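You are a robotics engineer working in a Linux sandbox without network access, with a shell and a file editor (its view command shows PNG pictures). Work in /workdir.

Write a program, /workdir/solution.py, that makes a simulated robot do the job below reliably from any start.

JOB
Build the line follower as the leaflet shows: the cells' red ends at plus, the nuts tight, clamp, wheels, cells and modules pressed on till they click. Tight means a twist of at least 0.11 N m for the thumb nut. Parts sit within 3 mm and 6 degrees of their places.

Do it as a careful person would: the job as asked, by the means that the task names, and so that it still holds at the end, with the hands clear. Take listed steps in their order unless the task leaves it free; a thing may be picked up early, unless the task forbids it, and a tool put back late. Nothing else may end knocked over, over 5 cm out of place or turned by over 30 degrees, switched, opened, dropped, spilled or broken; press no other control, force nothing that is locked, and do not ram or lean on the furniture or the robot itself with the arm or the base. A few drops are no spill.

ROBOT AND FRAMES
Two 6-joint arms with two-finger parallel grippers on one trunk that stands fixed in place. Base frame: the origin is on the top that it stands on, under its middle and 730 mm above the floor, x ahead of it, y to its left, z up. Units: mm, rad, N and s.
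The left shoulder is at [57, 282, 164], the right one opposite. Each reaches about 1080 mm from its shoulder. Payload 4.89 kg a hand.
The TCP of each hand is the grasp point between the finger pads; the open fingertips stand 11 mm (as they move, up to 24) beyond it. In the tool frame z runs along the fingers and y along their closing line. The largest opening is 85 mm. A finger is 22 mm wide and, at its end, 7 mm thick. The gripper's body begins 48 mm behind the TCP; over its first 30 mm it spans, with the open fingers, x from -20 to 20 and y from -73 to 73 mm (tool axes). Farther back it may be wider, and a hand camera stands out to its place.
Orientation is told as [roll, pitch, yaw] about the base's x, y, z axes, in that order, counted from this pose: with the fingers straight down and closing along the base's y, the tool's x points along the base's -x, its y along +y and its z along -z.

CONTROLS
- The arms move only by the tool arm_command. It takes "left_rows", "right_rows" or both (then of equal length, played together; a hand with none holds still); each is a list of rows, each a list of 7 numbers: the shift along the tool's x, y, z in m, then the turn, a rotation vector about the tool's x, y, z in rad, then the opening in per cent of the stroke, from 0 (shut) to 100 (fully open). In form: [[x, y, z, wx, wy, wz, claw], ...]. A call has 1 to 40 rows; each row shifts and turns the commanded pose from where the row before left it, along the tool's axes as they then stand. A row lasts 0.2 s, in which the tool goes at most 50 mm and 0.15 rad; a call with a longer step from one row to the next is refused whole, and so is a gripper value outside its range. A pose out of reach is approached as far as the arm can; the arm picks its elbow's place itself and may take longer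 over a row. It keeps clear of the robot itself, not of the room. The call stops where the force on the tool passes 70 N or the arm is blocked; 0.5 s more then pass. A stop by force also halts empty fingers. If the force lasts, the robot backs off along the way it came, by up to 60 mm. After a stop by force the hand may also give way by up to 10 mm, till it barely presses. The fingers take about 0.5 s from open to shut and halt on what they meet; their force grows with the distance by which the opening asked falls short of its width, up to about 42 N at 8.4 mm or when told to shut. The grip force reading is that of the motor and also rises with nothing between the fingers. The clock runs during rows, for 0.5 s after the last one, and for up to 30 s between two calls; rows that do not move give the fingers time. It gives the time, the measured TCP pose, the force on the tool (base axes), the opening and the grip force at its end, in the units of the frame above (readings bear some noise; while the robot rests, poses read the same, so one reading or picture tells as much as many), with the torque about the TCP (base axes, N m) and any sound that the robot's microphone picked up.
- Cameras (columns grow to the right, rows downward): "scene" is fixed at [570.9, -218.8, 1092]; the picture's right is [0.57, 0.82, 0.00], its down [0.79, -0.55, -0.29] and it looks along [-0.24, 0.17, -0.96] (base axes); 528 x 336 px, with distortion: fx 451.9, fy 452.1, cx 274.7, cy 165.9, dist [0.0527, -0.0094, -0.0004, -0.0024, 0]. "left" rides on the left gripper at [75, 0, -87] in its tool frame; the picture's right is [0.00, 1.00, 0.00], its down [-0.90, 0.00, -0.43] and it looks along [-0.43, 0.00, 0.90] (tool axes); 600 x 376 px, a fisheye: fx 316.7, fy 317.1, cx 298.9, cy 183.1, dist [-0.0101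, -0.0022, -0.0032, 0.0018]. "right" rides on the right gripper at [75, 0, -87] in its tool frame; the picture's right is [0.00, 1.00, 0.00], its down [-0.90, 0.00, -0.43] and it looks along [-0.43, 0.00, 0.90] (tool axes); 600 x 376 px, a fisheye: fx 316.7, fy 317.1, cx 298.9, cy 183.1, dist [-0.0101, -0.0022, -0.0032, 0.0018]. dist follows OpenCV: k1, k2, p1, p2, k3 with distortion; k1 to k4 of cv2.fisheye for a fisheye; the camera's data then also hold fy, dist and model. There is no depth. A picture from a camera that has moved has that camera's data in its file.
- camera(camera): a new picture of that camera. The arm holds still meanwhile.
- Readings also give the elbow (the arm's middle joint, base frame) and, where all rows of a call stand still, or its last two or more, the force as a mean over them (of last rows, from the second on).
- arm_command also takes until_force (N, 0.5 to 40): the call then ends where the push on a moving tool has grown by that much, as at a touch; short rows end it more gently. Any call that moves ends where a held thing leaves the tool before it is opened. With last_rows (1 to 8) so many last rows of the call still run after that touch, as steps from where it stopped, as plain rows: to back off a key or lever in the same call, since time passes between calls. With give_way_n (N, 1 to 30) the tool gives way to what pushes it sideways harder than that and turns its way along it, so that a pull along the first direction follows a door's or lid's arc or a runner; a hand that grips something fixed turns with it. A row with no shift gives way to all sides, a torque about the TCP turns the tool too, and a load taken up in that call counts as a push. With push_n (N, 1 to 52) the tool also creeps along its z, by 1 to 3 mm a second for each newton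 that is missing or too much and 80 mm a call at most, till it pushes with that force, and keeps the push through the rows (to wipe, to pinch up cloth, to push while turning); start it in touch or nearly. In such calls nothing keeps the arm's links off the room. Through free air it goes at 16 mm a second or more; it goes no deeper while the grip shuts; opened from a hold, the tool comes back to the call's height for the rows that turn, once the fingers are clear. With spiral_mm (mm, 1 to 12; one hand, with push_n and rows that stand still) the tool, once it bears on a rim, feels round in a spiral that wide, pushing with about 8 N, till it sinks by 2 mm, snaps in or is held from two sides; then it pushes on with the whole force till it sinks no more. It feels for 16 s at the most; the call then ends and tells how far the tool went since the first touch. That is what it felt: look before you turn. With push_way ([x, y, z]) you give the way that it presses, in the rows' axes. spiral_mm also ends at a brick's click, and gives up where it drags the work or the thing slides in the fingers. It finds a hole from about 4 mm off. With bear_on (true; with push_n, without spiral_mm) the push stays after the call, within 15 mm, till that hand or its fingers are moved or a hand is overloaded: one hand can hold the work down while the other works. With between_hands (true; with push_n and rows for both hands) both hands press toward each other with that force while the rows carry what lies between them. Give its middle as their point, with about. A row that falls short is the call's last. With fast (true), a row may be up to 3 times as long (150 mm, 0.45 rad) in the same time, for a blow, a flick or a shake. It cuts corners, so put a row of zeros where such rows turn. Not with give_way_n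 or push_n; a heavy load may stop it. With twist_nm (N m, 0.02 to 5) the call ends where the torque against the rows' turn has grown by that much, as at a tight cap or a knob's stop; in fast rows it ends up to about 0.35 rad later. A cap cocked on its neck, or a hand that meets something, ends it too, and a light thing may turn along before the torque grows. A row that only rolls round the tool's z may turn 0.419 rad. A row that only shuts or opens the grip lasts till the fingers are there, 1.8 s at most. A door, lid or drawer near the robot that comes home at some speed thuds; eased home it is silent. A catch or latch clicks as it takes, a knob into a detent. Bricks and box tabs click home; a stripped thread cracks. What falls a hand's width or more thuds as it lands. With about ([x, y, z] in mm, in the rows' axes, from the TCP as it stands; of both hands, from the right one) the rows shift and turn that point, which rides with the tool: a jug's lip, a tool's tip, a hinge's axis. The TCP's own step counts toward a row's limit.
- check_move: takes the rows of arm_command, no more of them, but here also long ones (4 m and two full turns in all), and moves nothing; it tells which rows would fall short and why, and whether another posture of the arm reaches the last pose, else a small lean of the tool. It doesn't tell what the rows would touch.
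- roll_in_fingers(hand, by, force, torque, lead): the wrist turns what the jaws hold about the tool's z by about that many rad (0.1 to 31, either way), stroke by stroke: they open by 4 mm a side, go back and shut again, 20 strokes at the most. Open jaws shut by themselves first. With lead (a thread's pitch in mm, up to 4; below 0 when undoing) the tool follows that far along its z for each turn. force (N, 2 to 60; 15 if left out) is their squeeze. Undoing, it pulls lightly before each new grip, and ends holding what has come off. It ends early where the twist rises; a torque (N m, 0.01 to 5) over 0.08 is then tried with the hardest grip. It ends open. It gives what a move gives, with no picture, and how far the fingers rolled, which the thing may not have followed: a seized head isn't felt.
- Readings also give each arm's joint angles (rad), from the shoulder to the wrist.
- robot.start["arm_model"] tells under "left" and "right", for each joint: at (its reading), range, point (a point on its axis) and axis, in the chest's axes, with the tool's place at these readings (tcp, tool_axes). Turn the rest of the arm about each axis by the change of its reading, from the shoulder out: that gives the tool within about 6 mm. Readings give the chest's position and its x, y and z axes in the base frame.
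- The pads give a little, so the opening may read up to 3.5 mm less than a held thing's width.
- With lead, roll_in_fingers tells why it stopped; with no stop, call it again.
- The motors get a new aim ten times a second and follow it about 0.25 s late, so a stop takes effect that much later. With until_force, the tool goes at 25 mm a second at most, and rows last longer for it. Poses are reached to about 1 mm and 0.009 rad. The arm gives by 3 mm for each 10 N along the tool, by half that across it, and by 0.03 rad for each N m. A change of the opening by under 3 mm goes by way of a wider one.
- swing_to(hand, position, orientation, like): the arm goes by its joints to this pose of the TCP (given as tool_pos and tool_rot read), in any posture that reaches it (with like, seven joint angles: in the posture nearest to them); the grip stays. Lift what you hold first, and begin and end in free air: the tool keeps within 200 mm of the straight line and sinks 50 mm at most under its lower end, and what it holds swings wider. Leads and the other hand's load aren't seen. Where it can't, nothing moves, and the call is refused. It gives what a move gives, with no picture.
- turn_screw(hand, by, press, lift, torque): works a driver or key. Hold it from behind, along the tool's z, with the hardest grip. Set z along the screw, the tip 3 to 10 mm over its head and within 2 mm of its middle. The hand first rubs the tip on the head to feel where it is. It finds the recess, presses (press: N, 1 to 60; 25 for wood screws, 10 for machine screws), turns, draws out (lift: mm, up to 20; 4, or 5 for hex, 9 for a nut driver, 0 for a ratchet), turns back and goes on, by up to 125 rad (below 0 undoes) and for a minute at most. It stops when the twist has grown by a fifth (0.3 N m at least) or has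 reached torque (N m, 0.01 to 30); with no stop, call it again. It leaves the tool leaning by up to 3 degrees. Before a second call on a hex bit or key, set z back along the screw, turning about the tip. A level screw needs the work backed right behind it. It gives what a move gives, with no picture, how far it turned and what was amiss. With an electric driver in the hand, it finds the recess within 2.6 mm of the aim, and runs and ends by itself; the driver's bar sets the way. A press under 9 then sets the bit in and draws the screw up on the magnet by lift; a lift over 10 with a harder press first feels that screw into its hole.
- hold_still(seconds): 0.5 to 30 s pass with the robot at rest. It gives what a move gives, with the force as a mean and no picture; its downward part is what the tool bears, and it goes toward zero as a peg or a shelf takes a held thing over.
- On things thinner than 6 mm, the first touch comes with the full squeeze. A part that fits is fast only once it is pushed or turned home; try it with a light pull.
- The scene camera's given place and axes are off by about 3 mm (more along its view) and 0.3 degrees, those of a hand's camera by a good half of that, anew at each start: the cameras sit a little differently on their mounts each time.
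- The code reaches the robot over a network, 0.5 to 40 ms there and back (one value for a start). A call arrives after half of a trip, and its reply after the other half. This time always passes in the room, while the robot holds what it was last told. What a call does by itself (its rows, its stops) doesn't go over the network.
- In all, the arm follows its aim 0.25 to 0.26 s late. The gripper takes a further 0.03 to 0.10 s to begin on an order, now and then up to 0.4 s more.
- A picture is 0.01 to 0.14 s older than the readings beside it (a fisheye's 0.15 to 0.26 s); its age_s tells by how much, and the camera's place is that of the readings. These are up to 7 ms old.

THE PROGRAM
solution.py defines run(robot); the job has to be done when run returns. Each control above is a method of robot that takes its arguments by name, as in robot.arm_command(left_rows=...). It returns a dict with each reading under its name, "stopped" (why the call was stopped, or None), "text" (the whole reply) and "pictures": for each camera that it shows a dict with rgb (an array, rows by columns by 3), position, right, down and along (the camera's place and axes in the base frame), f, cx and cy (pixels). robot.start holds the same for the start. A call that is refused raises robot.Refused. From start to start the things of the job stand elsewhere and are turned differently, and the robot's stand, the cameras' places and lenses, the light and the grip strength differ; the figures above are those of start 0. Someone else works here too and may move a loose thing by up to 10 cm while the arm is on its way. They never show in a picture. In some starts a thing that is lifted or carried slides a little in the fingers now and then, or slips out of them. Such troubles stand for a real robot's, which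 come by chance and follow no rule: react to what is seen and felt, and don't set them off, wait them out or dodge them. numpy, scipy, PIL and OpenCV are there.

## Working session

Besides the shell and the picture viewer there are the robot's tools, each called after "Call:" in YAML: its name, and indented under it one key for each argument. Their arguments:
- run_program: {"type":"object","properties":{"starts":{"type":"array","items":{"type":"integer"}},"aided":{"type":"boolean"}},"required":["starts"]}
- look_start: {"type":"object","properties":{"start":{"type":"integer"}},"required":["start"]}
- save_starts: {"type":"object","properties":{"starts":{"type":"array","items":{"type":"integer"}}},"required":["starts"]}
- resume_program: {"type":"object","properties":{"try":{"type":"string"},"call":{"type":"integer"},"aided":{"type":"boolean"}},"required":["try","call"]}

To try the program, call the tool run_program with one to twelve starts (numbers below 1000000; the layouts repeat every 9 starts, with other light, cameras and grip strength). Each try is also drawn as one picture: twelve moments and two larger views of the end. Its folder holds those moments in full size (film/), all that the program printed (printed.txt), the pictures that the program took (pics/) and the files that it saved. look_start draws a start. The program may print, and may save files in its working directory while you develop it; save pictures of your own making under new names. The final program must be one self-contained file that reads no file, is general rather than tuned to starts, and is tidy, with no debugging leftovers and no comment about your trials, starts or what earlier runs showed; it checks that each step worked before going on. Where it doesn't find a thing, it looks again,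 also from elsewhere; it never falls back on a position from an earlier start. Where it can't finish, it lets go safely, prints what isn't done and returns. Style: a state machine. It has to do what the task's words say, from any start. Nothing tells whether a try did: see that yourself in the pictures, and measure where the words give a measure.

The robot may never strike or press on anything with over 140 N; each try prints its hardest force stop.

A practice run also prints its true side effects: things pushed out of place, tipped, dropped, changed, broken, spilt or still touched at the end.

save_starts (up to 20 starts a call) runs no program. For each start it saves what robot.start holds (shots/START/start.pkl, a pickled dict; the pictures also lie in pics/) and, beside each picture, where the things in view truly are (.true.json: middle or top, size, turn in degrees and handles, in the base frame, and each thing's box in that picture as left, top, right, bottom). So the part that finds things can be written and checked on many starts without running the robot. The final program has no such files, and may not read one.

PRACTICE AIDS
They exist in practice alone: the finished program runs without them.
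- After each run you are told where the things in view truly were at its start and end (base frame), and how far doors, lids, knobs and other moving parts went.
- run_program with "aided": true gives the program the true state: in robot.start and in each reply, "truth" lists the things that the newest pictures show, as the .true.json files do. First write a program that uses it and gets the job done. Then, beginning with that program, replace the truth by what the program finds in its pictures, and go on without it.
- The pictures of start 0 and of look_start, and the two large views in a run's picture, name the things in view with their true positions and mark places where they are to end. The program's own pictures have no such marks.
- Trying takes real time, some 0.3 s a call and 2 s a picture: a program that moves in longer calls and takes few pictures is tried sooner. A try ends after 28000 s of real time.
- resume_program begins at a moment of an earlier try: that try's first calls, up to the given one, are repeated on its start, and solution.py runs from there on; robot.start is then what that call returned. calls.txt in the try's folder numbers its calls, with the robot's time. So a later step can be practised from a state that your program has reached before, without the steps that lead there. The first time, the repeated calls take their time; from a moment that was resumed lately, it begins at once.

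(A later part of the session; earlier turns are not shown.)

```bash
cd /workdir; ls; ls src dev; wc -l src/*; cat src/a_geometry.py src/b_camera.py src/c_arm.py
```

```text
dev
pics
runs
shots
solution.py
src
start0
v
dev:
__pycache__
ba.py
build.py
cam.py
chassis.json
d0.npy
d2.npy
fit0.py
fit_chassis.py
fit_parts.py
harness.py
layout.py
lib.py
m.py
m2.npy
mont.py
off.py
ortho.py
paints.pkl
pfit.py
phys.py
poses7.pkl
t1.py
t10.py
t11.py
t12.py
t2.py
t3.py
t4.py
t5.py
t6.py
t7.py
t8.py
t9.py
xlib.py

src:
a_geometry.py
b_camera.py
c_arm.py
d_kit.py
e_vision.py
f_search.py
g_plan.py
h_job.py
  166 src/a_geometry.py
   60 src/b_camera.py
  161 src/c_arm.py
  189 src/d_kit.py
  194 src/e_vision.py
  148 src/f_search.py
  218 src/g_plan.py
  325 src/h_job.py
 1461 total
"""Builds the line follower kit with the right arm and its hand camera."""

import collections
import functools
import itertools
import re
from dataclasses import dataclass

import cv2
import numpy as np
from scipy.ndimage import gaussian_filter
from scipy.spatial.transform import Rotation

# ------------------------------------------------------------------------------------------------
# Poses are 4 x 4 matrices in mm.
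# ------------------------------------------------------------------------------------------------

X, Y, Z = np.eye(3)


def unit(v):
    return v / (np.linalg.norm(v, axis=-1, keepdims=True) + 1e-12)


def spin(vector):
    return cv2.Rodrigues(np.asarray(vector, float))[0]


def spin_vector(R):
    return Rotation.from_matrix(R).as_rotvec()


def pose(p=(0, 0, 0), R=np.eye(3)):
    T = np.eye(4)
    T[:3, :3], T[:3, 3] = R, p
    return T


def turn(axis, degrees):
    return pose(R=spin(axis * np.radians(degrees)))


def shift(x=0.0, y=0.0, z=0.0):
    return pose((x, y, z))


def inverse(T):
    return np.linalg.inv(T)


def apply(T, points):
    return np.asarray(points, float) @ T[:3, :3].T + T[:3, 3]


def moved(T, by):
    return pose(T[:3, 3] + by, T[:3, :3])


def nudged(T, step):
    """T shifted by step[:3] and turned about its own origin by step[3:], both in the base's axes."""
    return pose(T[:3, 3] + step[:3], spin(step[3:]) @ T[:3, :3])


def gap(A, B):
    """The step that takes A to B."""
    return np.r_[B[:3, 3] - A[:3, 3], spin_vector(B[:3, :3] @ A[:3, :3].T)]


def angle_between(a, b):
    return np.degrees(np.arccos(np.clip(unit(a) @ unit(b), -1, 1)))


# ------------------------------------------------------------------------------------------------
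# Shapes are unions of painted boxes and cylinders.
# ------------------------------------------------------------------------------------------------

def box(centre, size, paint):
    return -1, centre, size, paint


def bevelled(centre, size, bevel, paint):
    return [box(centre, np.array(size) - 2 * bevel * (1 - axis), paint) for axis in (X, Y, Z)]


def rod(axis, centre, diameter, length, paint):
    size = [diameter] * 3
    size[axis] = length
    return axis, centre, size, paint


class Shape:
    def __init__(self, solids):
        self.axis = np.array([s[0] for s in solids])
        self.centre = np.array([s[1] for s in solids], float)
        self.half = np.array([s[2] for s in solids], float) / 2
        self.paint = np.array([s[3] for s in solids])
        self.radial = ((np.arange(3) != self.axis[:, None]) & (self.axis[:, None] >= 0)).astype(float)
        self.radius = (self.half * self.radial).max(1)
        self.low, self.high = (self.centre - self.half).min(0), (self.centre + self.half).max(0)
        self.middle, self.reach = (self.low + self.high) / 2, np.linalg.norm(self.high - self.low) / 2
        self.edges = self._edges()
        self.skin = self.points(*self.edges[:2])

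    def _edges(self, spacing=1.8):
        """Samples along all sharp edges: the solid, the place in its unit box and the tangent."""
        solid, place, tangent = [], [], []
        for i, (axis, half) in enumerate(zip(self.axis, self.half)):
            for a in range(3) if axis < 0 else [axis]:
                b, c = (a + 1) % 3, (a + 2) % 3
                A, B, C = np.eye(3)[[a, b, c]]
                if axis < 0:
                    n = int(min(2 * half[a] / spacing, 4 + half[a] / 2))
                    for t, s, r in itertools.product((np.arange(n) + 1) / (n + 1) * 2 - 1, (-1, 1), (-1, 1)):
                        solid.append(i), place.append(t * A + s * B + r * C), tangent.append(A)
                else:
                    n = int(np.clip(2 * np.pi * half[b] / spacing, 12, 60))
                    for t, s in itertools.product(np.arange(n) * 2 * np.pi / n, (-1, 1)):
                        solid.append(i), place.append(s * A + np.cos(t) * B + np.sin(t) * C)
                        tangent.append(np.cos(t) * C - np.sin(t) * B)
        return np.array(solid), np.array(place), np.array(tangent)

    def outline(self, eye):
        """The sharp edges and the cylinders' contour lines as seen from eye."""
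        solid, place, tangent = ([a] for a in self.edges)
        for i in np.flatnonzero(self.axis >= 0):
            A, away = np.eye(3)[self.axis[i]], (eye - self.centre[i]) * self.radial[i]
            lean = self.radius[i] / (np.linalg.norm(away) + 1e-9)
            n = int(self.half[i] @ A)
            if lean < 0.7 and n:
                along = ((np.arange(n) + 1) / (n + 1) * 2 - 1)[:, None] * A
                for s in (-1, 1):
                    place.append(along + unit(away) * lean + s * np.cross(A, unit(away)) * np.sqrt(1 - lean ** 2))
                    solid.append(np.full(n, i)), tangent.append(np.tile(A, (n, 1)))
        return np.concatenate(solid), np.concatenate(place), np.concatenate(tangent)

    def points(self, solid, place):
        return self.centre[solid] + self.half[solid] * place

    def cast(self, eye, rays):
        """Depth and paint of each ray's first hit; the depth is inf for a miss."""
        rays = np.where(np.abs(rays) < 1e-9, 1e-9, rays)
        offset = self.centre - eye
        mid = [np.outer(1 / rays[:, a], offset[:, a]) for a in range(3)]
        span = [np.outer(1 / np.abs(rays[:, a]), self.half[:, a]) for a in range(3)]
        enters = [m - s for m, s in zip(mid, span)]
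        leave = np.minimum(np.minimum(mid[0] + span[0], mid[1] + span[1]), mid[2] + span[2])
        a, b = rays ** 2 @ self.radial.T + 1e-12, rays @ (offset * self.radial).T
        square = b * b - a * ((offset ** 2 * self.radial).sum(1) - self.radius ** 2)
        root, is_round = np.sqrt(np.maximum(square, 0)), self.axis >= 0
        enters.append(np.where(is_round, np.where(square > 0, (b - root) / a, np.inf), -np.inf))
        leave = np.minimum(leave, np.where(is_round, (b + root) / a, np.inf))
        enter = np.maximum(np.maximum(enters[0], enters[1]), np.maximum(enters[2], enters[3]))
        enter = np.where((enter < leave) & (enter > 0), enter, np.inf)
        return enter.min(1), self.paint[enter.argmin(1)]

    def touches(self, points, room):
        """Whether any point is nearer to the shape than its room."""
        near = ((points > self.low - room[:, None]) & (points < self.high + room[:, None])).all(1)
        if not near.any():
            return False
        points, room = points[near], room[near, None]
        k = ((self.centre + self.half > (points - room).min(0)) & (self.centre - self.half < (points + room).max(0))).all(1)
        d = np.abs(points[:, None] - self.centre[k])
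        across = np.linalg.norm(d * self.radial[k], axis=2, keepdims=True) - self.radius[k, None]
        d = np.where(self.radial[k] > 0, across / np.where(across > 0, np.sqrt(2), 1), d - self.half[k])
        return (np.linalg.norm(np.maximum(d, 0), axis=2) + np.minimum(d.max(2), 0) < room).any()


# ------------------------------------------------------------------------------------------------
# Cameras
# ------------------------------------------------------------------------------------------------

class View:
    """A picture with its lens and the camera's pose (x right, y down, z along)."""

    def __init__(self, data):
        u, _, vt = np.linalg.svd(np.array([data["right"], data["down"], data["along"]], float).T)
        self.given = self.pose = pose(data["position"], u @ vt)
        self.focal = np.array([data["f"], data.get("fy", data["f"])])
        self.centre = np.array([data["cx"], data["cy"]])
        self.dist, self.fisheye = np.array(data["dist"], float), data["model"] == "fisheye"
        self.rgb = np.asarray(data["rgb"], np.float32)
        self.size = np.array(self.rgb.shape[1::-1])

    @property
    def eye(self):
        return self.pose[:3, 3]

    def _stretch(self, s):
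        k = self.dist
        return 1 + s * (k[0] + s * (k[1] + s * (k[2] + s * k[3] if self.fisheye else k[4])))

    def _skew(self, q):
        p1, p2 = self.dist[2:4]
        x, y = q[..., 0], q[..., 1]
        return np.stack([2 * p1 * x * y + p2 * (3 * x * x + y * y), p1 * (x * x + 3 * y * y) + 2 * p2 * x * y], -1)

    def pixels(self, local):
        """Where points, given in the camera's own axes, show in the picture."""
        q, depth = local[..., :2], local[..., 2:]
        if self.fisheye:
            angle = np.arctan2(np.linalg.norm(q, axis=-1, keepdims=True), depth)
            return unit(q) * angle * self._stretch(angle ** 2) * self.focal + self.centre
        q = np.clip(q / np.maximum(depth, 1e-3), -2, 2)
        return (q * self._stretch((q * q).sum(-1, keepdims=True)) + self._skew(q)) * self.focal + self.centre

    def project(self, points):
        return self.pixels((points - self.eye) @ self.pose[:3, :3])

    def rays(self, pixels):
        q = seen = (pixels - self.centre) / self.focal
        for _ in range(3):
            q = (seen if self.fisheye else seen - self._skew(q)) / self._stretch((q * q).sum(-1, keepdims=True))
        angle = np.linalg.norm(q, axis=-1, keepdims=True)
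        local = (unit(q) * np.sin(angle), np.cos(angle)) if self.fisheye else (q, np.ones_like(angle))
        return unit(np.concatenate(local, -1)) @ self.pose[:3, :3].T

    def on_level(self, pixels, z):
        rays = self.rays(pixels)
        return self.eye + rays * (z - self.eye[2]) / np.minimum(rays[..., 2:], -1e-3)

    def shows(self, pixels, border=4):
        return ((pixels > border) & (pixels < self.size - 1 - border)).all(-1)

    def sample(self, pixels):
        return cv2.remap(self.rgb, pixels.astype(np.float32), None, cv2.INTER_CUBIC, borderMode=cv2.BORDER_REPLICATE)


# ------------------------------------------------------------------------------------------------
# The arm
# ------------------------------------------------------------------------------------------------

DOWN = np.diag([-1.0, 1.0, -1.0])
STROKE = 85.0
JOINTS = [0, 1, 3, 4, 5, 6]


class Trouble(Exception):
    """A step did not work out."""


def upright(yaw, lean=np.zeros(3)):
    """The tool's axes: fingers down, turned by yaw, then leant by a level rotation vector."""
    return spin(lean) @ spin(Z * yaw) @ DOWN


def yaw_and_lean(R):
    lean = unit(np.cross(-Z, R[:, 2])) * np.radians(angle_between(-Z, R[:, 2]))
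    level = spin(-lean) @ R @ DOWN
    return np.arctan2(level[1, 0], level[0, 0]), lean


def wrap(angle):
    return (angle + np.pi) % (2 * np.pi) - np.pi


class Chain:
    """The kinematics of one arm."""

    def __init__(self, start, side):
        model, chest = start["arm_model"][side], pose(start["chest position"], np.array(start["chest axes"]).T)
        self.at, self.range = np.array(model["at"])[JOINTS], np.array(model["range"])[JOINTS]
        self.point = apply(chest, model["point"])[JOINTS]
        self.axis = unit(np.array(model["axis"])[JOINTS] @ chest[:3, :3].T)
        self.tool = chest @ pose(model["tcp"], Rotation.from_matrix(np.array(model["tool_axes"]).T).as_matrix())

    def forward(self, q):
        """The tool's pose, and a point and the axis of each joint."""
        T, points, axes = np.eye(4), [], []
        for point, axis, angle in zip(self.point, self.axis, q - self.at):
            points.append(apply(T, point)), axes.append(T[:3, :3] @ axis)
            R = spin(axis * angle)
            T = T @ pose(point - R @ point, R)
        return T @ self.tool, np.array(points), np.array(axes)

    def solve(self, target, q):
        """The joint angles near q that give this pose, or None."""
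        weight = np.repeat([1 / 300, 1], 3)
        for _ in range(40):
            T, points, axes = self.forward(q)
            error = gap(T, target) * weight
            if np.linalg.norm(error) < 1e-3:
                q = np.r_[q[:5], wrap(q[5])]
                return q if ((q > self.range[:, 0] + 0.06) & (q < self.range[:, 1] - 0.06)).all() else None
            J = np.c_[np.cross(axes, T[:3, 3] - points), axes].T * weight[:, None]
            step = np.linalg.solve(J.T @ J + 1e-4 * np.eye(6), J.T @ error)
            q = q + step / max(1, np.abs(step).max() / 0.5)
        return None


class Arm:
    def __init__(self, robot, side):
        self.robot, self.side, self.reply = robot, side, dict(robot.start)
        self.chain = Chain(robot.start, side)
        self.aim, self.opening, self.clicks = self.pose, min(self.width, STROKE), 0

    def call(self, control, **arguments):
        self.reply.update({"stopped": None, **getattr(self.robot, control)(**arguments)})
        self.clicks += any(re.match("heard.*(snap|click)", line) for line in self.reply["text"].splitlines())
        return self.reply

    def reading(self, name):
        return np.array(self.reply[f"{self.side}_{name}"], float)

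    @property
    def pose(self):
        return pose(self.reading("tool_pos"), Rotation.from_euler("xyz", self.reading("tool_rot")).as_matrix() @ DOWN)

    @property
    def joints(self):
        return self.reading("joint angles")[JOINTS]

    @property
    def width(self):
        return float(self.reading("gripper_width"))

    @property
    def force(self):
        return self.reading("force")

    def row(self, A, B):
        step = inverse(A) @ B
        claw = float(np.clip(100 * self.opening / STROKE, 0, 100))
        return [*(step[:3, 3] / 1000).tolist(), *spin_vector(step[:3, :3]).tolist(), claw]

    def line(self, A, B, step=45.0):
        """Poses from A to B, a row apart."""
        whole = gap(A, B)
        n = int(np.ceil(max(np.linalg.norm(whole[:3]) / step, np.linalg.norm(whole[3:]) / 0.14, 1)))
        return [nudged(A, whole * (i + 1) / n) for i in range(n)]

    def move(self, *way, opening=None, step=45.0, rest=0, **options):
        """Goes through these poses and rests for some rows; tells whether the call ran to its end."""
        self.opening = self.opening if opening is None else opening
        poses = [self.aim]
        for target in way:
            poses += self.line(poses[-1], target, step)
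        poses += [poses[-1]] * rest
        rows = [self.row(A, B) for A, B in zip(poses, poses[1:])]
        for i in range(0, len(rows), 40):
            if self.call("arm_command", **{f"{self.side}_rows": rows[i:i + 40]}, **options)["stopped"]:
                break
        miss = gap(self.pose, poses[-1])
        strayed = (np.linalg.norm(miss[:3]) > 4 or np.linalg.norm(miss[3:]) > 0.04) and np.linalg.norm(self.force) < 4
        lost = self.reply["stopped"] or strayed or "push_n" in options or "give_way_n" in options
        self.aim = self.pose if lost else poses[-1]
        return not (self.reply["stopped"] or strayed)

    def settle(self, target, tolerance=0.3, tries=4):
        """Corrects the aim until the measured pose is the target."""
        for _ in range(tries):
            miss = gap(self.pose, target)
            if np.linalg.norm(miss[:3] * [1, 1, 0.5]) < tolerance and np.linalg.norm(miss[3:]) < tolerance / 60:
                break
            self.move(nudged(self.aim, miss * 0.8), rest=2)

    def posture(self, T):
        """The joint angles for this pose with the elbow up, or None."""
        ends = (self.chain.tool, T)
        wrists = [P[:3, 3] - 242 * P[:3, 2] - self.chain.point[0] for P in ends]
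        swing = wrap(np.diff([np.arctan2(wrist[1], wrist[0]) for wrist in wrists])[0])
        yaw = np.diff([yaw_and_lean(P[:3, :3])[0] for P in ends])[0]
        q = self.chain.solve(T, self.chain.at + [swing, 0, 0, 0, 0, wrap(swing - yaw)])
        return q if q is not None and q[2] > 0.35 and 0.5 < q[4] < 2.6 and abs(q[5]) < 2.9 else None

    def sweep(self, A, qa, B):
        """Poses from A to B that turn the hand the way round which its last joint allows."""
        qb = self.posture(B)
        if qb is None:
            raise Trouble("a pose is out of reach")
        (yaw_a, lean_a), (yaw_b, lean_b) = yaw_and_lean(A[:3, :3]), yaw_and_lean(B[:3, :3])
        by_joints = (qb[0] - qa[0]) - (qb[5] - qa[5])
        swing = by_joints + wrap(yaw_b - yaw_a - by_joints)
        n = int(max(abs(swing) / 0.55, np.linalg.norm(lean_b - lean_a) / 0.55, 0)) + 1
        return [pose(A[:3, 3] + s * (B - A)[:3, 3], upright(yaw_a + s * swing, lean_a + s * (lean_b - lean_a)))
                for s in (np.arange(n) + 1) / n]

    def reaches(self, *way):
        poses = [self.aim, *way]
        rows = [self.row(A, B) for A, B in zip(poses, poses[1:])]
        return "every row is in reach" in self.robot.check_move(**{f"{self.side}_rows": rows})["text"]

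    def can_go(self, first, *more):
        return self.reaches(*self.sweep(self.aim, self.joints, first), *more)

    def can_work(self, *way):
        return all(self.posture(T) is not None for T in way)
```

```bash
cd /workdir; cat src/d_kit.py
```

```text
# ------------------------------------------------------------------------------------------------
# The kit. The chassis' frame lies in the middle of its plate's top, y to the rear, x to the side
# of the plus contacts. Each part's frame lies in its middle.
# ------------------------------------------------------------------------------------------------

# Each paint: its colour beside the tray's blue, its darkest shade, and its glare.
PAINTS = [((85, 150, 195), 0.3, 12), ((19, 26, 33), 0.4, 115), ((162, 186, 194), 0.5, 50), ((127, 153, 173), 0.35, 120),
          ((175, 168, 5), 0.12, 130), ((25, 112, 60), 0.55, 150), ((48, 167, 86), 0.3, 60), ((29, 70, 150), 0.42, 140),
          ((154, 35, 32), 0.42, 100), ((22, 156, 163), 0.42, 125), ((109, 133, 153), 0.27, 45), ((52, 92, 124), 0.5, 170)]
TRAY_BLUE, BLACK, WHITE, STEEL, YELLOW, GREEN, LIME, BLUE, RED, TEAL, GREY, MIRROR, UNKNOWN = range(13)
BOTH = (-1, 1)
PLATE_HEIGHT, FLOOR = 28.6, -19.6
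STUDS = [(-34, 82.3), (34, 82.3), (-34, -65.7), (34, -65.7)]
CRADLES = (-13.8, -44.8)


@dataclass
class Grip:
    """Where the pads may hold a part, how far beyond that point the fingertips must reach, and how much more helps."""
    point: tuple
    axis: np.ndarray
    width: float
    depth: float
    spare: float = 0.0
    cost: float = 0.0


@dataclass(eq=False)
class Kind:
    """A kind of part. It looks the same when turned about round_axis or by a half turn about a flip axis.

    It is packed lying on one of its first few sides."""
    name: str
    shape: Shape
    grips: tuple = ()
    round_axis: np.ndarray = None
    flips: tuple = ()
    sides: int = 1


@dataclass(eq=False)
class Thing:
    kind: Kind
    pose: np.ndarray

    @property
    def place(self):
        return self.pose[:3, 3]


@dataclass(eq=False)
class Seat:
    """A part's place on the chassis: the way in, how long it is, and the push that clicks the part home."""
    name: str
    kind: Kind
    pose: np.ndarray
    engage: float
    push: float = 0.0
    way: tuple = (0, 0, -1)


TRAY = Kind("tray", Shape(
    [box((3.5, -1, FLOOR - 4.5), (750, 316, 9), TRAY_BLUE)]
    + [box((k * x, y, FLOOR / 2 - 0.75), (w, d, -FLOOR - 1.5), GREY)
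       for k in BOTH for x, y, w, d in ((49.6, -17.2, 5.7, 58.6), (30, 96.6, 19.6, 5.7), (37.8, -96.3, 13, 5.7))]))

CHASSIS = Kind("chassis", Shape(
    [box((0, 0, -2), (91, 184.1, 4), RED), box((0, -84.45, 3.65), (25.8, 4.6, 7.3), BLACK)]
    + [rod(2, (x, y, 23), 4.8, 46, UNKNOWN) for x, y in STUDS]
    + [solid for k in BOTH for solid in (
        rod(2, (k * 10, 38.3, 10.7), 10.5, 21.4, RED), rod(2, (k * 10, 38.3, 26), 5.6, 8.6, RED),
        *[box((k * 31.5 + j * 11.3, 38.8, 2.8), (3.3, 67.6, 5.6), RED) for j in BOTH],
        *[box((k * 31.5, 38.8 + j * 32.2, 2.8), (19.3, 3.3, 5.6), RED) for j in BOTH])]
    + [solid for y in CRADLES for solid in (
        box((0, y, 0.75), (67, 7.5, 1.5), BLACK),
        box((-35.4, y, 8.4), (4.3, 15.8, 16.8), BLACK), box((35.4, y, 8.4), (4.3, 15.8, 16.8), WHITE),
        *[box((k * 24, y + j * 11.1, 6), (5.7, 2.8, 12), BLACK) for k in BOTH for j in BOTH])]))

MOTOR = Kind("motor", Shape(
    bevelled((0, 11.5, 0), (18.7, 37, 22), 1.5, YELLOW)
    + [rod(1, (0, -17, 0), 18.2, 20, STEEL), box((0, -28.6, 0), (18.7, 3.2, 22), BLACK),
       rod(0, (-12.1, 19, 0), 8, 5.4, YELLOW), rod(0, (-19.2, 19, 0), 5.4, 9, WHITE)]),
    (Grip((0, -19, 0), X, 18.8, 0, 3), Grip((0, 0, 0), Y, 61, 0, 3, 25), Grip((0, 0, 0), Z, 22, 0, 3, 10)), sides=2)

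CLAMP = Kind("clamp", Shape(
    [box((0, 0, 0), (80, 18, 10), LIME)] + [rod(2, (k * 10, 0, 0), 6.1, 10.1, UNKNOWN) for k in BOTH]),
    (Grip((0, 0, 0), Y, 18, -1, 3), Grip((0, 0, 0), Z, 10, 0, 3, 10), Grip((0, 0, 0), X, 80, -3, 0, 30)), flips=(Z,))

WHEEL = Kind("wheel", Shape(
    [rod(0, (0, 0, 0), 55.3, 17, BLACK), rod(0, (-8.5, 0, 0), 42, 0.4, YELLOW), rod(0, (8.5, 0, 0), 42.5, 0.4, STEEL),
     rod(0, (8.5, 0, 0), 6, 0.6, BLACK)]),
    (Grip((-3, 0, 0), Y, 55.6, 3.5, 1), Grip((0, 0, 0), Y, 55.6, 3.5, 0, 5)), round_axis=X)

SENSOR = Kind("line sensor", Shape(
    [box((0, 0, 5.7), (56, 24, 1.6), GREEN), box((0, 5, -0.8), (56, 14, 11.4), BLACK),
     box((0, -7, -0.8), (56, 10, 11.4), GREEN)]
    + [rod(2, (x, -7.5, 6.5), 3.6, 0.2, WHITE) for x in (-22, -11, 0, 11, 22)]),
    (Grip((0, 0, 0), Y, 24, 0, 3), Grip((0, 0, 0), X, 56, 0, 3, 20), Grip((0, 0, 0), Z, 13, 0, 3, 10)))

CELL = Kind("cell", Shape(
    [rod(0, (-4.7, 0, 0), 17.9, 53, TEAL), rod(0, (26.5, 0, 0), 17.9, 9.4, RED), rod(0, (0, 0, 0), 8.4, 65, STEEL)]),
    (Grip((0, 0, 0), Y, 18.4, 2.5, 1),), round_axis=X)

PILLAR = Kind("pillar", Shape(
    [rod(2, (0, 0, 0), 13.6, 35.8, MIRROR), rod(2, (0, 0, 0), 13.4, 36, STEEL), rod(2, (0, 0, 0), 5.2, 36.2, BLACK)]),
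    (Grip((0, 0, 9), Y, 13.6, 2, 3), Grip((0, 0, 0), Z, 36, 0, 3, 20)), round_axis=Z, flips=(X,))

DECK = Kind("top deck", Shape(
    [box((0, 0, -5.5), (52, 148, 4), WHITE), box((0, 0, 2), (13.7, 35.8, 11), BLACK),
     box((0, 60, -0.25), (13.5, 7.5, 6.5), BLACK), box((0, -69, -0.25), (21.5, 5.8, 6.5), BLACK)]
    + [box((0, k * 74, -5.5), (90, 20, 4), WHITE) for k in BOTH]
    + [rod(2, (k * 34, j * 74, -5.5), 5.9, 4.1, UNKNOWN) for k in BOTH for j in BOTH]),
    (Grip((0, 0, 2), Y, 36, -1, 3), Grip((0, 0, 2), X, 13.7, -1, 3, 2), Grip((0, 0, -5.5), X, 52, -0.5, 0, 30)))

NUT = Kind("thumb nut", Shape([rod(2, (0, 0, 1.5), 22.3, 9.5, BLACK), rod(2, (0, 0, -0.1), 12, 13.8, BLACK)]),
           (Grip((0, 0, 0), Y, 22.4, -0.5),), round_axis=Z)

SONAR = Kind("sonar", Shape(
    [box((0, 0, -10.4), (39.7, 15.4, 10.2), BLACK), box((0, 4, 6), (43.2, 2.7, 22.6), BLUE)]
    + [rod(1, (k * 12.5, -1.5, 6.7), 15.8, 11, STEEL) for k in BOTH]),
    (Grip((0, -1, 3), Y, 13.5, 2, 3), Grip((0, 0, -3), X, 43.6, 0, 3, 30)))

DRIVER = Kind("motor driver", Shape(
    [box((0, 0, -5.3), (27.6, 19.7, 9.4), BLACK), box((0, 0, 0.2), (27.6, 19.7, 1.6), RED),
     box((0, 0, 5.25), (15.9, 12.5, 8.5), BLACK)]),
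    (Grip((0, 0, -4.5), Y, 19.8, -1, 3), Grip((0, 0, -4.5), X, 27.6, -1, 3, 10)), flips=(Z,))

CONTROLLER = Kind("controller", Shape(
    [box((0, 0, -4.3), (39.8, 57.6, 13.4), BLACK), box((0, 0, 3.2), (39.8, 57.6, 1.6), BLUE),
     box((0, 23.5, 7.5), (10.8, 9, 7), STEEL), box((0, -6.6, 4.7), (12.2, 12.2, 1.4), BLACK)]
    + [box((k * 17, -4.2, 6.15), (2.8, 39.5, 4.3), BLACK) for k in BOTH]),
    (Grip((0, 0, -3.5), X, 40.2, 0, 3), Grip((0, 0, -3.5), Y, 58, 0, 3, 20)))

# The leaflet's steps, in their order.
SEATS = [
    Seat("first motor", MOTOR, shift(-31.5, 38.8, 11), 5.6),
    Seat("second motor", MOTOR, shift(31.5, 38.8, 11) @ turn(Y, 180), 5.6),
    Seat("clamp", CLAMP, shift(0, 38.3, 27), 8.5, 20),
    Seat("first wheel", WHEEL, shift(-55.3, 57.8, 11), 9.5, 12, (1, 0, 0)),
    Seat("second wheel", WHEEL, shift(55.3, 57.8, 11) @ turn(Z, 180), 9.5, 12, (-1, 0, 0)),
    Seat("line sensor", SENSOR, shift(0, -89.7, 6.5), 7.3, 20),
    *[Seat(f"cell {i + 1}", CELL, shift(0, y, 10.6), 15, 20) for i, y in enumerate(CRADLES)],
    *[Seat(f"pillar {i + 1}", PILLAR, shift(x, y, 18), 46) for i, (x, y) in enumerate(STUDS)],
    Seat("top deck", DECK, shift(0, 8.3, 43.5), 10),
    *[Seat(f"thumb nut {i + 1}", NUT, shift(*STUDS[k], 47), 7) for i, k in enumerate((0, 3, 1, 2))],
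    Seat("sonar", SONAR, shift(0, -60.7, 55.5), 6.5, 20),
    Seat("motor driver", DRIVER, shift(0, 68.3, 50), 6.5, 20),
    Seat("controller", CONTROLLER, shift(0, 8.3, 51), 11, 20),
]
KINDS = list(dict.fromkeys(seat.kind for seat in SEATS))


# ------------------------------------------------------------------------------------------------
# The hand, in the tool's frame
# ------------------------------------------------------------------------------------------------

def fingertip(width):
    """How far the fingertips stand beyond the TCP at this opening."""
    return np.sqrt(57.5 ** 2 - (width / 2 - 5.7) ** 2) - 33.3


def bar(a, b, thick, wide, spacing):
    """Points on the skin of a bar from a to b in the y-z plane."""
    a, b = np.r_[0, a], np.r_[0, b]
    axes = [X * wide / 2, unit(np.cross(X, b - a)) * thick / 2, (b - a) / 2]
    steps = [np.linspace(-1, 1, int(2 * np.linalg.norm(v) / spacing) + 2) for v in axes]
    grid = np.stack(np.meshgrid(*steps), -1).reshape(-1, 3)
    return (a + b) / 2 + grid[np.abs(grid).max(1) == 1] @ np.array(axes)


@functools.lru_cache(maxsize=None)
def hand_pieces(width):
    """The hand's pieces as points, each with the room that it needs; the fingers' pieces come first."""
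    h, t = width / 2, fingertip(width)
    crank = (55 + 7 * width / STROKE, -64 - 23 * width / STROKE)
    finger = [((h + 3.5, t), (h + 3.5, t - 37.5), 7, 22, 3.5, 1.2), ((h + 10, t - 8), (h + 10, t - 44), 6, 16, 4, 0.3),
              ((h + 7.5, t - 39), (13, -77), 13, 39, 6, 3), ((h + 4, t - 43), (h + 31, t - 52), 14, 24, 6, 3),
              ((h + 25.5, t - 46), crank, 14, 24, 6, 3)]
    pieces = [(bar(*piece[:5]) * [1, k, 1], piece[5]) for piece in finger for k in BOTH]
    return pieces + [(bar((0, -50), (0, -78), 90, 40, 10), 4), (bar((0, -78), (0, -105), 135, 76, 14), 7),
                     (bar((0, -105), (0, -290), 90, 90, 25), 12), (bar((0, -75), (0, -120), 55, 55, 14) + 70 * X, 7)]


@functools.lru_cache(maxsize=None)
def hand_points(width):
    pieces = hand_pieces(width)
    return np.concatenate([p for p, _ in pieces]), np.concatenate([np.full(len(p), room) for p, room in pieces])
```

```bash
cd /workdir; cat src/e_vision.py src/f_search.py
```

```text
# ------------------------------------------------------------------------------------------------
# Seeing: the shapes are compared with the pictures by their paints and their edges.
# ------------------------------------------------------------------------------------------------

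def bluish(rgb):
    r, g, b = np.moveaxis(rgb + 4, -1, 0)
    return (b > 1.35 * r) & (g > 1.2 * r) & (b > g) & (b < 1.7 * g) & (g > 50)


def colour_bins(rgb):
    return tuple(np.moveaxis((np.sqrt(np.clip(rgb, 0, 255) / 256) * 40).astype(int), -1, 0))


def paint_odds(light):
    """For each colour, the log likelihood of each paint in this light."""
    random, n = np.random.default_rng(0), 5000
    table = np.zeros((40, 40, 40, len(PAINTS) + 1), np.float32)
    for i, (colour, dark, glare) in enumerate(PAINTS):
        seen = colour * random.uniform(dark, 1.25, (n, 1)) * random.normal(1, 0.05, (n, 3))
        seen += glare * np.array([0.87, 1, 1.06]) * random.uniform(0, 1, (n, 1)) ** 3
        np.add.at(table[..., i], colour_bins(seen * light + random.normal(0, 3, (n, 3))), 40 ** 3 / n)
    table = gaussian_filter(table, (0.8, 0.8, 0.8, 0))
    table[..., UNKNOWN] = 6
    return np.log(np.minimum(table, 100) + 0.7)


def trace(eye, rays, things):
    """Depth, paint and thing that each ray meets."""
    depth, paint, owner = np.full(len(rays), np.inf), np.full(len(rays), UNKNOWN), np.full(len(rays), -1)
    for k, thing in enumerate(things):
        shape, start, local = thing.kind.shape, apply(inverse(thing.pose), eye), rays @ thing.pose[:3, :3]
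        to_middle = shape.middle - start
        near = np.flatnonzero(to_middle @ to_middle - (local @ to_middle) ** 2 < shape.reach ** 2)
        if len(near):
            hit, hit_paint = shape.cast(start, local[near])
            first = hit < depth[near]
            depth[near[first]], paint[near[first]], owner[near[first]] = hit[first], hit_paint[first], k
    return depth, paint, owner


# Points on a shape's edges, where each was found and how surely, and how plain it should have been.
Edges = collections.namedtuple("Edges", "sample points pixels normals weights plain")


class Sight(View):
    """A hand camera's picture, with the part of it that the fingers leave clear and the odds of each paint."""

    def __init__(self, data, tool, width, mounting, things):
        super().__init__(data)
        self.tool = tool
        self.remount(mounting)
        hidden = np.zeros(self.rgb.shape[:2], np.uint8)
        for points, _ in hand_pieces(round(width))[:10]:
            cv2.fillConvexPoly(hidden, cv2.convexHull(self.project(apply(tool, points)).astype(np.int32)), 1)
        hidden[-22:] = 1
        self.clear = cv2.dilate(hidden, np.ones((5, 5), np.uint8)) == 0
        grid = self.grid(8)
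        colours = self.at(self.rgb, grid)
        blue = bluish(colours) & self.at(self.clear, grid)
        on_tray = blue & (trace(self.eye, self.rays(grid).reshape(-1, 3), things)[1].reshape(blue.shape) == TRAY_BLUE)
        chosen = next((colours[m] for m in (on_tray, blue) if m.sum() > 30), np.array([PAINTS[TRAY_BLUE][0]]))
        chosen = chosen[chosen.sum(1) >= np.percentile(chosen.sum(1), 30)]
        self.light = np.median(chosen, 0) / PAINTS[TRAY_BLUE][0]
        self.odds = paint_odds(self.light)[colour_bins(self.rgb)]

    def remount(self, mounting):
        self.pose = self.given @ mounting

    def grid(self, step):
        return np.stack(np.meshgrid(*[np.arange(0.0, n, step) for n in self.size]), -1)

    def at(self, image, pixels, *more):
        x, y = np.moveaxis(np.clip(np.rint(pixels), 0, self.size - 1).astype(int), -1, 0)
        return image[(y, x, *more)]

    def sees(self, pixels, border=4):
        return self.shows(pixels, border) & self.at(self.clear, pixels)

    def face(self, thing, count=400):
        """Points spread evenly over the thing's image, their paints, and the pixels that each stands for."""
        outline = self.project(apply(thing.pose, thing.kind.shape.skin[::7]))
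        low, high = outline.min(0) - 2, outline.max(0) + 2
        step = max(np.sqrt(np.prod(high - low) / count), 0.8)
        grid = np.stack(np.meshgrid(*[np.arange(a, b, step) for a, b in zip(low, high)]), -1).reshape(-1, 2)
        rays = self.rays(grid)
        depth, paint, owner = trace(self.eye, rays, [thing])
        return self.eye + rays[owner == 0] * depth[owner == 0, None], paint[owner == 0], step ** 2

    def edges(self, thing, others, search):
        """Finds the thing's edges within search pixels of where they should be."""
        shape, world = thing.kind.shape, [thing, *others]
        solid, place, tangent = shape.outline(apply(inverse(thing.pose), self.eye))
        points = apply(thing.pose, shape.points(solid, place))
        pixels, rays = self.project(points), points - self.eye
        keep = np.flatnonzero(self.sees(pixels, 6))
        keep = keep[trace(self.eye, unit(rays[keep]), world)[0] > np.linalg.norm(rays[keep], axis=1) - 0.4]
        along = unit(self.project(points[keep] + 0.1 * tangent[keep] @ thing.pose[:3, :3].T) - pixels[keep])
        normal = along[:, ::-1] * [1, -1]
        beside = pixels[keep, None] + normal[:, None] * np.array([-2.2, -0.6, 0.6, 2.2])[:, None]
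        paint = trace(self.eye, self.rays(beside).reshape(-1, 3), world)[1].reshape(-1, 4)
        clean = (paint[:, 0] == paint[:, 1]) & (paint[:, 1] != paint[:, 2]) & (paint[:, 2] == paint[:, 3])
        clean &= self.sees(beside).all(1)
        keep, along, normal, paint = keep[clean], along[clean], normal[clean], paint[clean]
        if not len(keep):
            return Edges(np.zeros((0, 4)), points[keep], along, normal, np.zeros(0), np.zeros(0))
        offsets = np.arange(-search - 3, search + 3.01, 0.25)
        line = pixels[keep, None] + normal[:, None] * offsets[:, None]
        profile = sum(self.sample(line + along[:, None] * k) for k in (-1, 0, 1)) / 3
        slope = np.linalg.norm(profile[:, 14:-8] - profile[:, 8:-14], axis=2)
        side = np.clip(self.at(self.odds, line, paint[:, :1]) - self.at(self.odds, line, paint[:, 3:]), -2, 2)
        n = len(offsets) - 24
        fits = sum(side[:, 12 - k:][:, :n] - side[:, 12 + k:][:, :n] for k in (5, 8, 11)) / 12
        offsets, rows = offsets[12:-12], np.arange(len(keep))
        peak = (slope[:, 1:-1] >= slope[:, 2:]) & (slope[:, 1:-1] > slope[:, :-2]) & self.sees(line[:, 12:-12])
        merit = peak * np.sqrt(slope[:, 1:-1]) * np.maximum(fits, 0) * np.exp(-0.5 * (offsets / search) ** 2)
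        best = merit.argmax(1)
        a, b, c = (slope[rows, best + k] for k in range(3))
        offset = offsets[best] + 0.25 * np.clip(0.5 * (a - c) / (a - 2 * b + c - 1e-9), -1, 1)
        weight = (merit[rows, best] > 0) * np.clip((b - 8) / 30, 0, 1) * np.clip(2 * fits[rows, best], 0, 1)
        return Edges(np.c_[solid, place][keep], points[keep], pixels[keep] + normal * offset[:, None], normal, weight,
                     np.where((paint >= MIRROR).any(1), 0.3, 1))

    def misfit(self, points, pixels, normals):
        """How far the points lie off their edges, and how that changes as each point moves."""
        off = ((self.project(points + 0.01 * np.vstack([np.zeros(3), np.eye(3)])[:, None]) - pixels) * normals).sum(2)
        return off[0], (off[1:] - off[0]).T / 0.01


def refine(group, sights, others, doubt, axes=np.eye(3), searches=(4, 2.5, 1.5), mounting=None):
    """Moves the group as one body until its edges lie on those in the pictures.

    doubt tells how far off it may be, in mm and degrees about the given axes. With a mounting, the camera's
    place on the hand is fitted too, and returned."""
    start, size = group[0].pose, 6 if mounting is None else 12
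    frame = np.kron(np.eye(2), axes)
    prior = np.diag(np.r_[np.zeros(6), np.repeat([1 / 3, 1 / 0.008], 3) ** 2][:size])
    prior[:6, :6] = frame @ np.diag((np.array(doubt, float) * np.repeat([1, np.pi / 180], 3)) ** -2) @ frame.T
    if group[0].kind.round_axis is not None:
        axle = start[:3, :3] @ group[0].kind.round_axis
        prior[3:6, 3:6] += 1e7 * np.outer(axle, axle)
    for search in searches:
        found, origin = [], group[0].pose
        for sight in sights:
            edges = [sight.edges(thing, [t for t in group + others if t is not thing], search) for thing in group]
            found.append([np.concatenate([e[k] for e in edges]) for k in range(1, 5)])
        for scale in (search / 2, search / 3, search / 4, search / 4):
            error = np.r_[gap(start, group[0].pose), [] if mounting is None else gap(np.eye(4), mounting)]
            A, b = prior.copy(), -prior @ error
            for sight, (points, pixels, normals, weights) in zip(sights, found):
                points = apply(group[0].pose @ inverse(origin), points)
                off, pull = sight.misfit(points, pixels, normals)
                J = np.c_[pull, np.cross(points - group[0].place, pull),
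                          -pull @ sight.pose[:3, :3], -np.cross(points - sight.eye, pull) @ sight.pose[:3, :3]][:, :size]
                weighted = J.T * weights / (1 + (off / scale) ** 2)
                A, b = A + weighted @ J, b - weighted @ off
            step = np.linalg.solve(A, b)
            change = nudged(group[0].pose, step[:6]) @ inverse(group[0].pose)
            for thing in group:
                thing.pose = change @ thing.pose
            if mounting is not None:
                mounting = mounting @ nudged(np.eye(4), step[6:])
                for sight in sights:
                    sight.remount(mounting)
    return mounting


@dataclass
class Rating:
    """How well a thing fits a picture: the shares of it in view, in the right paint and with its edges found."""
    seen: float
    paint: float
    edges: float
    gain: float

    @property
    def good(self):
        return self.gain > 0 and self.paint > 0.6 and self.edges > 0.5


def rate(thing, sight, others):
    points, paint, area = sight.face(thing, 900)
    pixels, rays = sight.project(points), points - sight.eye
    depth, behind, _ = trace(sight.eye, unit(rays), others)
    seen = sight.sees(pixels) & (depth > np.linalg.norm(rays, axis=1) - 0.5)
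    if seen.sum() < 10:
        return Rating(0, 0, 0, 0)
    odds, rows = sight.at(sight.odds, pixels[seen]), np.arange(seen.sum())
    own = odds[rows, paint[seen]]
    edges = sight.edges(thing, others, 2)
    close = (np.abs(sight.misfit(edges.points, edges.pixels, edges.normals)[0]) < 1.2) & (edges.weights > 0.05)
    return Rating(seen.mean(), np.mean(own > np.minimum(odds.max(1) - 2, 1.5)), close @ edges.plain / (edges.plain.sum() + 3),
                  np.clip(own - odds[rows, behind[seen]], -3, 3).sum() * area)


# ------------------------------------------------------------------------------------------------
# Finding parts that lie about
# ------------------------------------------------------------------------------------------------

RESTING = (8, 8, 0.15, 0.2, 0.2, 20)
FALLEN = (8, 8, 0.7, 3, 3, 20)


def lowest(kind, T):
    return apply(T, kind.shape.skin)[:, 2].min()


def likenesses(kind, spins=16):
    """The turns of a part that leave it looking the same."""
    turns = [np.eye(4)] + [turn(axis, 180) for axis in kind.flips]
    if kind.round_axis is None:
        return turns
    return [T @ turn(kind.round_axis, 360 * k / spins) for T in turns for k in range(spins)]


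@functools.lru_cache(maxsize=None)
def rests(kind):
    """The ways a part can lie on a level surface at height 0, upright first."""
    found = []
    for T in (np.eye(4), turn(Y, 180), turn(X, 90), turn(X, -90), turn(Y, 90), turn(Y, -90)):
        if not any(np.allclose((T @ S)[2], known[2] * [1, 1, 1, 0]) for S in likenesses(kind, 4) for known in found):
            found.append(shift(z=-lowest(kind, T)) @ T)
    return found


def headings(kind, rest, step):
    """The turns about the vertical that tell apart."""
    if kind.round_axis is not None and abs(rest[2, :3] @ kind.round_axis) > 0.9:
        return [0]
    twin = any(np.allclose(turn(Z, 180) @ rest, rest @ S) for S in likenesses(kind, 4))
    return np.arange(0, 180 if twin else 360, step)


def doubt_at_rest(thing):
    """Upright parts stand flat; others, and wheels in their chocks, may lean."""
    flat = abs(thing.pose[2, 2]) > 0.97 or thing.kind is CELL
    return RESTING if flat and thing.kind is not WHEEL else FALLEN


class Search:
    """Looks in one picture for parts on the tray that the known things do not explain."""

    def __init__(self, sight, known, ground):
        self.sight, self.known, self.ground = sight, list(known), ground
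        grid, kernel = sight.grid(2), np.ones((3, 3), np.uint8)
        _, paint, owner = (a.reshape(grid.shape[:2]) for a in trace(sight.eye, sight.rays(grid).reshape(-1, 3), known))
        possible = np.stack([cv2.dilate((paint == k).astype(np.uint8), kernel) for k in range(UNKNOWN + 1)], -1)
        odds, clear = sight.odds[::2, ::2], sight.clear[::2, ::2]
        expected = np.where(possible, odds, -9).max(2).astype(np.float32)
        on_tray = cv2.erode(((owner == 0) & (paint == TRAY_BLUE)).astype(np.uint8), kernel, iterations=2) > 0
        foreign = cv2.morphologyEx((clear & on_tray & (expected < 1.5)).astype(np.uint8), cv2.MORPH_CLOSE, kernel)
        self.foreign = cv2.morphologyEx(foreign, cv2.MORPH_OPEN, kernel)
        self.inside = cv2.erode(clear.astype(np.uint8), kernel, borderValue=0) > 0
        self.gain = np.clip(sight.odds - cv2.resize(expected, sight.clear.shape[::-1])[..., None], -3, 3)
        self.gain *= (sight.clear & sight.shows(sight.grid(1), 0))[..., None]

    def spots(self):
        """The pixels of each patch of foreign colour that shows whole, the largest first."""
        count, labels = cv2.connectedComponents(self.foreign)
        spots = [np.argwhere(labels == k)[:, ::-1] * 2.0 for k in range(1, count) if self.inside[labels == k].all()]
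        return sorted((spot for spot in spots if 4 * len(spot) > 50 * self.scale(spot) ** 2), key=len, reverse=True)

    def scale(self, spot):
        """The pixels that a millimetre takes up at this spot."""
        return self.sight.focal[0] / np.linalg.norm(self.sight.on_level(spot.mean(0), self.ground + 10) - self.sight.eye)

    def plausible(self, kind, spot):
        """Whether the spot's size and colours suit this kind; of a shiny part only an end may stand out."""
        odds, shape = self.sight.at(self.sight.odds, spot), kind.shape
        matching = odds[:, np.setdiff1d(shape.paint, UNKNOWN)].max(1) > np.minimum(odds.max(1) - 1.5, 1.5)
        narrow, long = np.sort(np.array(cv2.minAreaRect(spot.astype(np.float32))[1]) + 2) / self.scale(spot)
        thin, wide, length = np.sort(shape.high - shape.low)
        return (matching.mean() > 0.55 and 0.55 * (thin if MIRROR in shape.paint else length) < long < 2.6 * shape.reach + 4
                and 0.55 * thin < narrow < 1.3 * np.hypot(thin, wide) + 8)

    def slide(self, kind, T, span):
        """The best place within span pixels for a part that is turned like T: its gain and its pose."""
        sight, steps = self.sight, np.unique(np.rint(np.linspace(-span, span, 15)).astype(int))
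        points, paint, area = sight.face(Thing(kind, T), 220)
        x, y = (np.clip(a[:, None] + steps, 0, n - 1) for a, n in zip(np.rint(sight.project(points)).astype(int).T, sight.size))
        gain = self.gain[y[:, None], x[:, :, None], paint[:, None, None]].sum(0) * area
        by = steps[list(np.unravel_index(gain.argmax(), gain.shape))]
        return gain.max(), pose(sight.on_level(sight.project(T[:3, 3]) + by, T[2, 3]), T[:3, :3])

    def match(self, kind, rest, spot):
        """The best poses near the spot for a part that lies this way, with their gains."""
        centre = self.sight.on_level(spot.mean(0), self.ground + rest[2, 3])
        reach = kind.shape.reach * self.scale(spot)
        span = 0.3 * reach + max(reach - np.linalg.norm(np.ptp(spot, axis=0)) / 2, 0)
        coarse = [self.slide(kind, pose(centre) @ turn(Z, heading) @ pose(R=rest[:3, :3]), span)
                  for heading in headings(kind, rest, 15)]
        coarse.sort(key=lambda pair: -pair[0])
        other_way = [pair for pair in coarse if np.abs(pair[1] - coarse[0][1])[:3, :3].max() > 0.7]
        return [max((self.slide(kind, nudged(T, np.r_[0, 0, 0, Z * a]), span / 6) for a in (-0.09, 0, 0.09)),
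                    key=lambda pair: pair[0]) for _, T in coarse[:1] + other_way[:1]]

    def identify(self, spot, kinds, fallen):
        """The part that explains the spot best, or None."""
        guesses = []
        for kind in (kind for kind in kinds if self.plausible(kind, spot)):
            for side, rest in enumerate(rests(kind)[:6 if fallen else kind.sides]):
                likely = 1 if side < kind.sides else 0.85
                guesses += [(gain * likely, likely, Thing(kind, T)) for gain, T in self.match(kind, rest, spot)]
        guesses.sort(key=lambda guess: -guess[0])
        best, most = None, 0
        for gain, likely, thing in guesses[:6]:
            if gain > max(0, 0.7 * guesses[0][0]):
                refine([thing], [self.sight], self.known, doubt_at_rest(thing), searches=(5, 3, 1.5))
                rating = rate(thing, self.sight, self.known)
                merit = likely * rating.gain * (0.5 + rating.edges)
                if rating.good and rating.seen > 0.8 and merit > most and self.covered(spot, thing) > 0.5:
                    best, most = thing, merit
        return best

    def covered(self, spot, thing):
        return np.mean(trace(self.sight.eye, self.sight.rays(spot), [thing])[2] == 0)

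    def parts(self, kinds, fallen):
        found = []
        for spot in self.spots():
            if sum(self.covered(spot, thing) for thing in found) < 0.4:
                thing = self.identify(spot, kinds, fallen)
                if thing:
                    found.append(thing), self.known.append(thing)
        return found


def red_plates(view):
    """Where a red plate of the chassis' size shows on blue, as poses that may be half a turn off."""
    r, g, b = np.moveaxis(view.rgb, -1, 0)
    red = cv2.morphologyEx(((r > 1.7 * g) & (r > 1.7 * b) & (r > 50)).astype(np.uint8), cv2.MORPH_OPEN, np.ones((2, 2)))
    count, labels = cv2.connectedComponents(cv2.morphologyEx(red, cv2.MORPH_CLOSE, np.ones((11, 11))))
    found = []
    for k in np.flatnonzero(np.bincount(labels.ravel(), minlength=count)[1:] > 300) + 1:
        patch = (labels == k).astype(np.uint8)
        points = view.on_level(np.argwhere(patch)[:, ::-1].astype(float), PLATE_HEIGHT)[:, :2]
        centre, (wide, long), heading = cv2.minAreaRect(points.astype(np.float32))
        round_it = bluish(view.rgb)[cv2.dilate(patch, np.ones((21, 21))) > patch].mean()
        if 65 < min(wide, long) < 150 < max(wide, long) < 250 and round_it > 0.25:
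            found.append((round_it, shift(*centre, PLATE_HEIGHT) @ turn(Z, heading + 90 * (wide > long))))
    return [T for _, T in sorted(found, key=lambda pair: -pair[0])]
```

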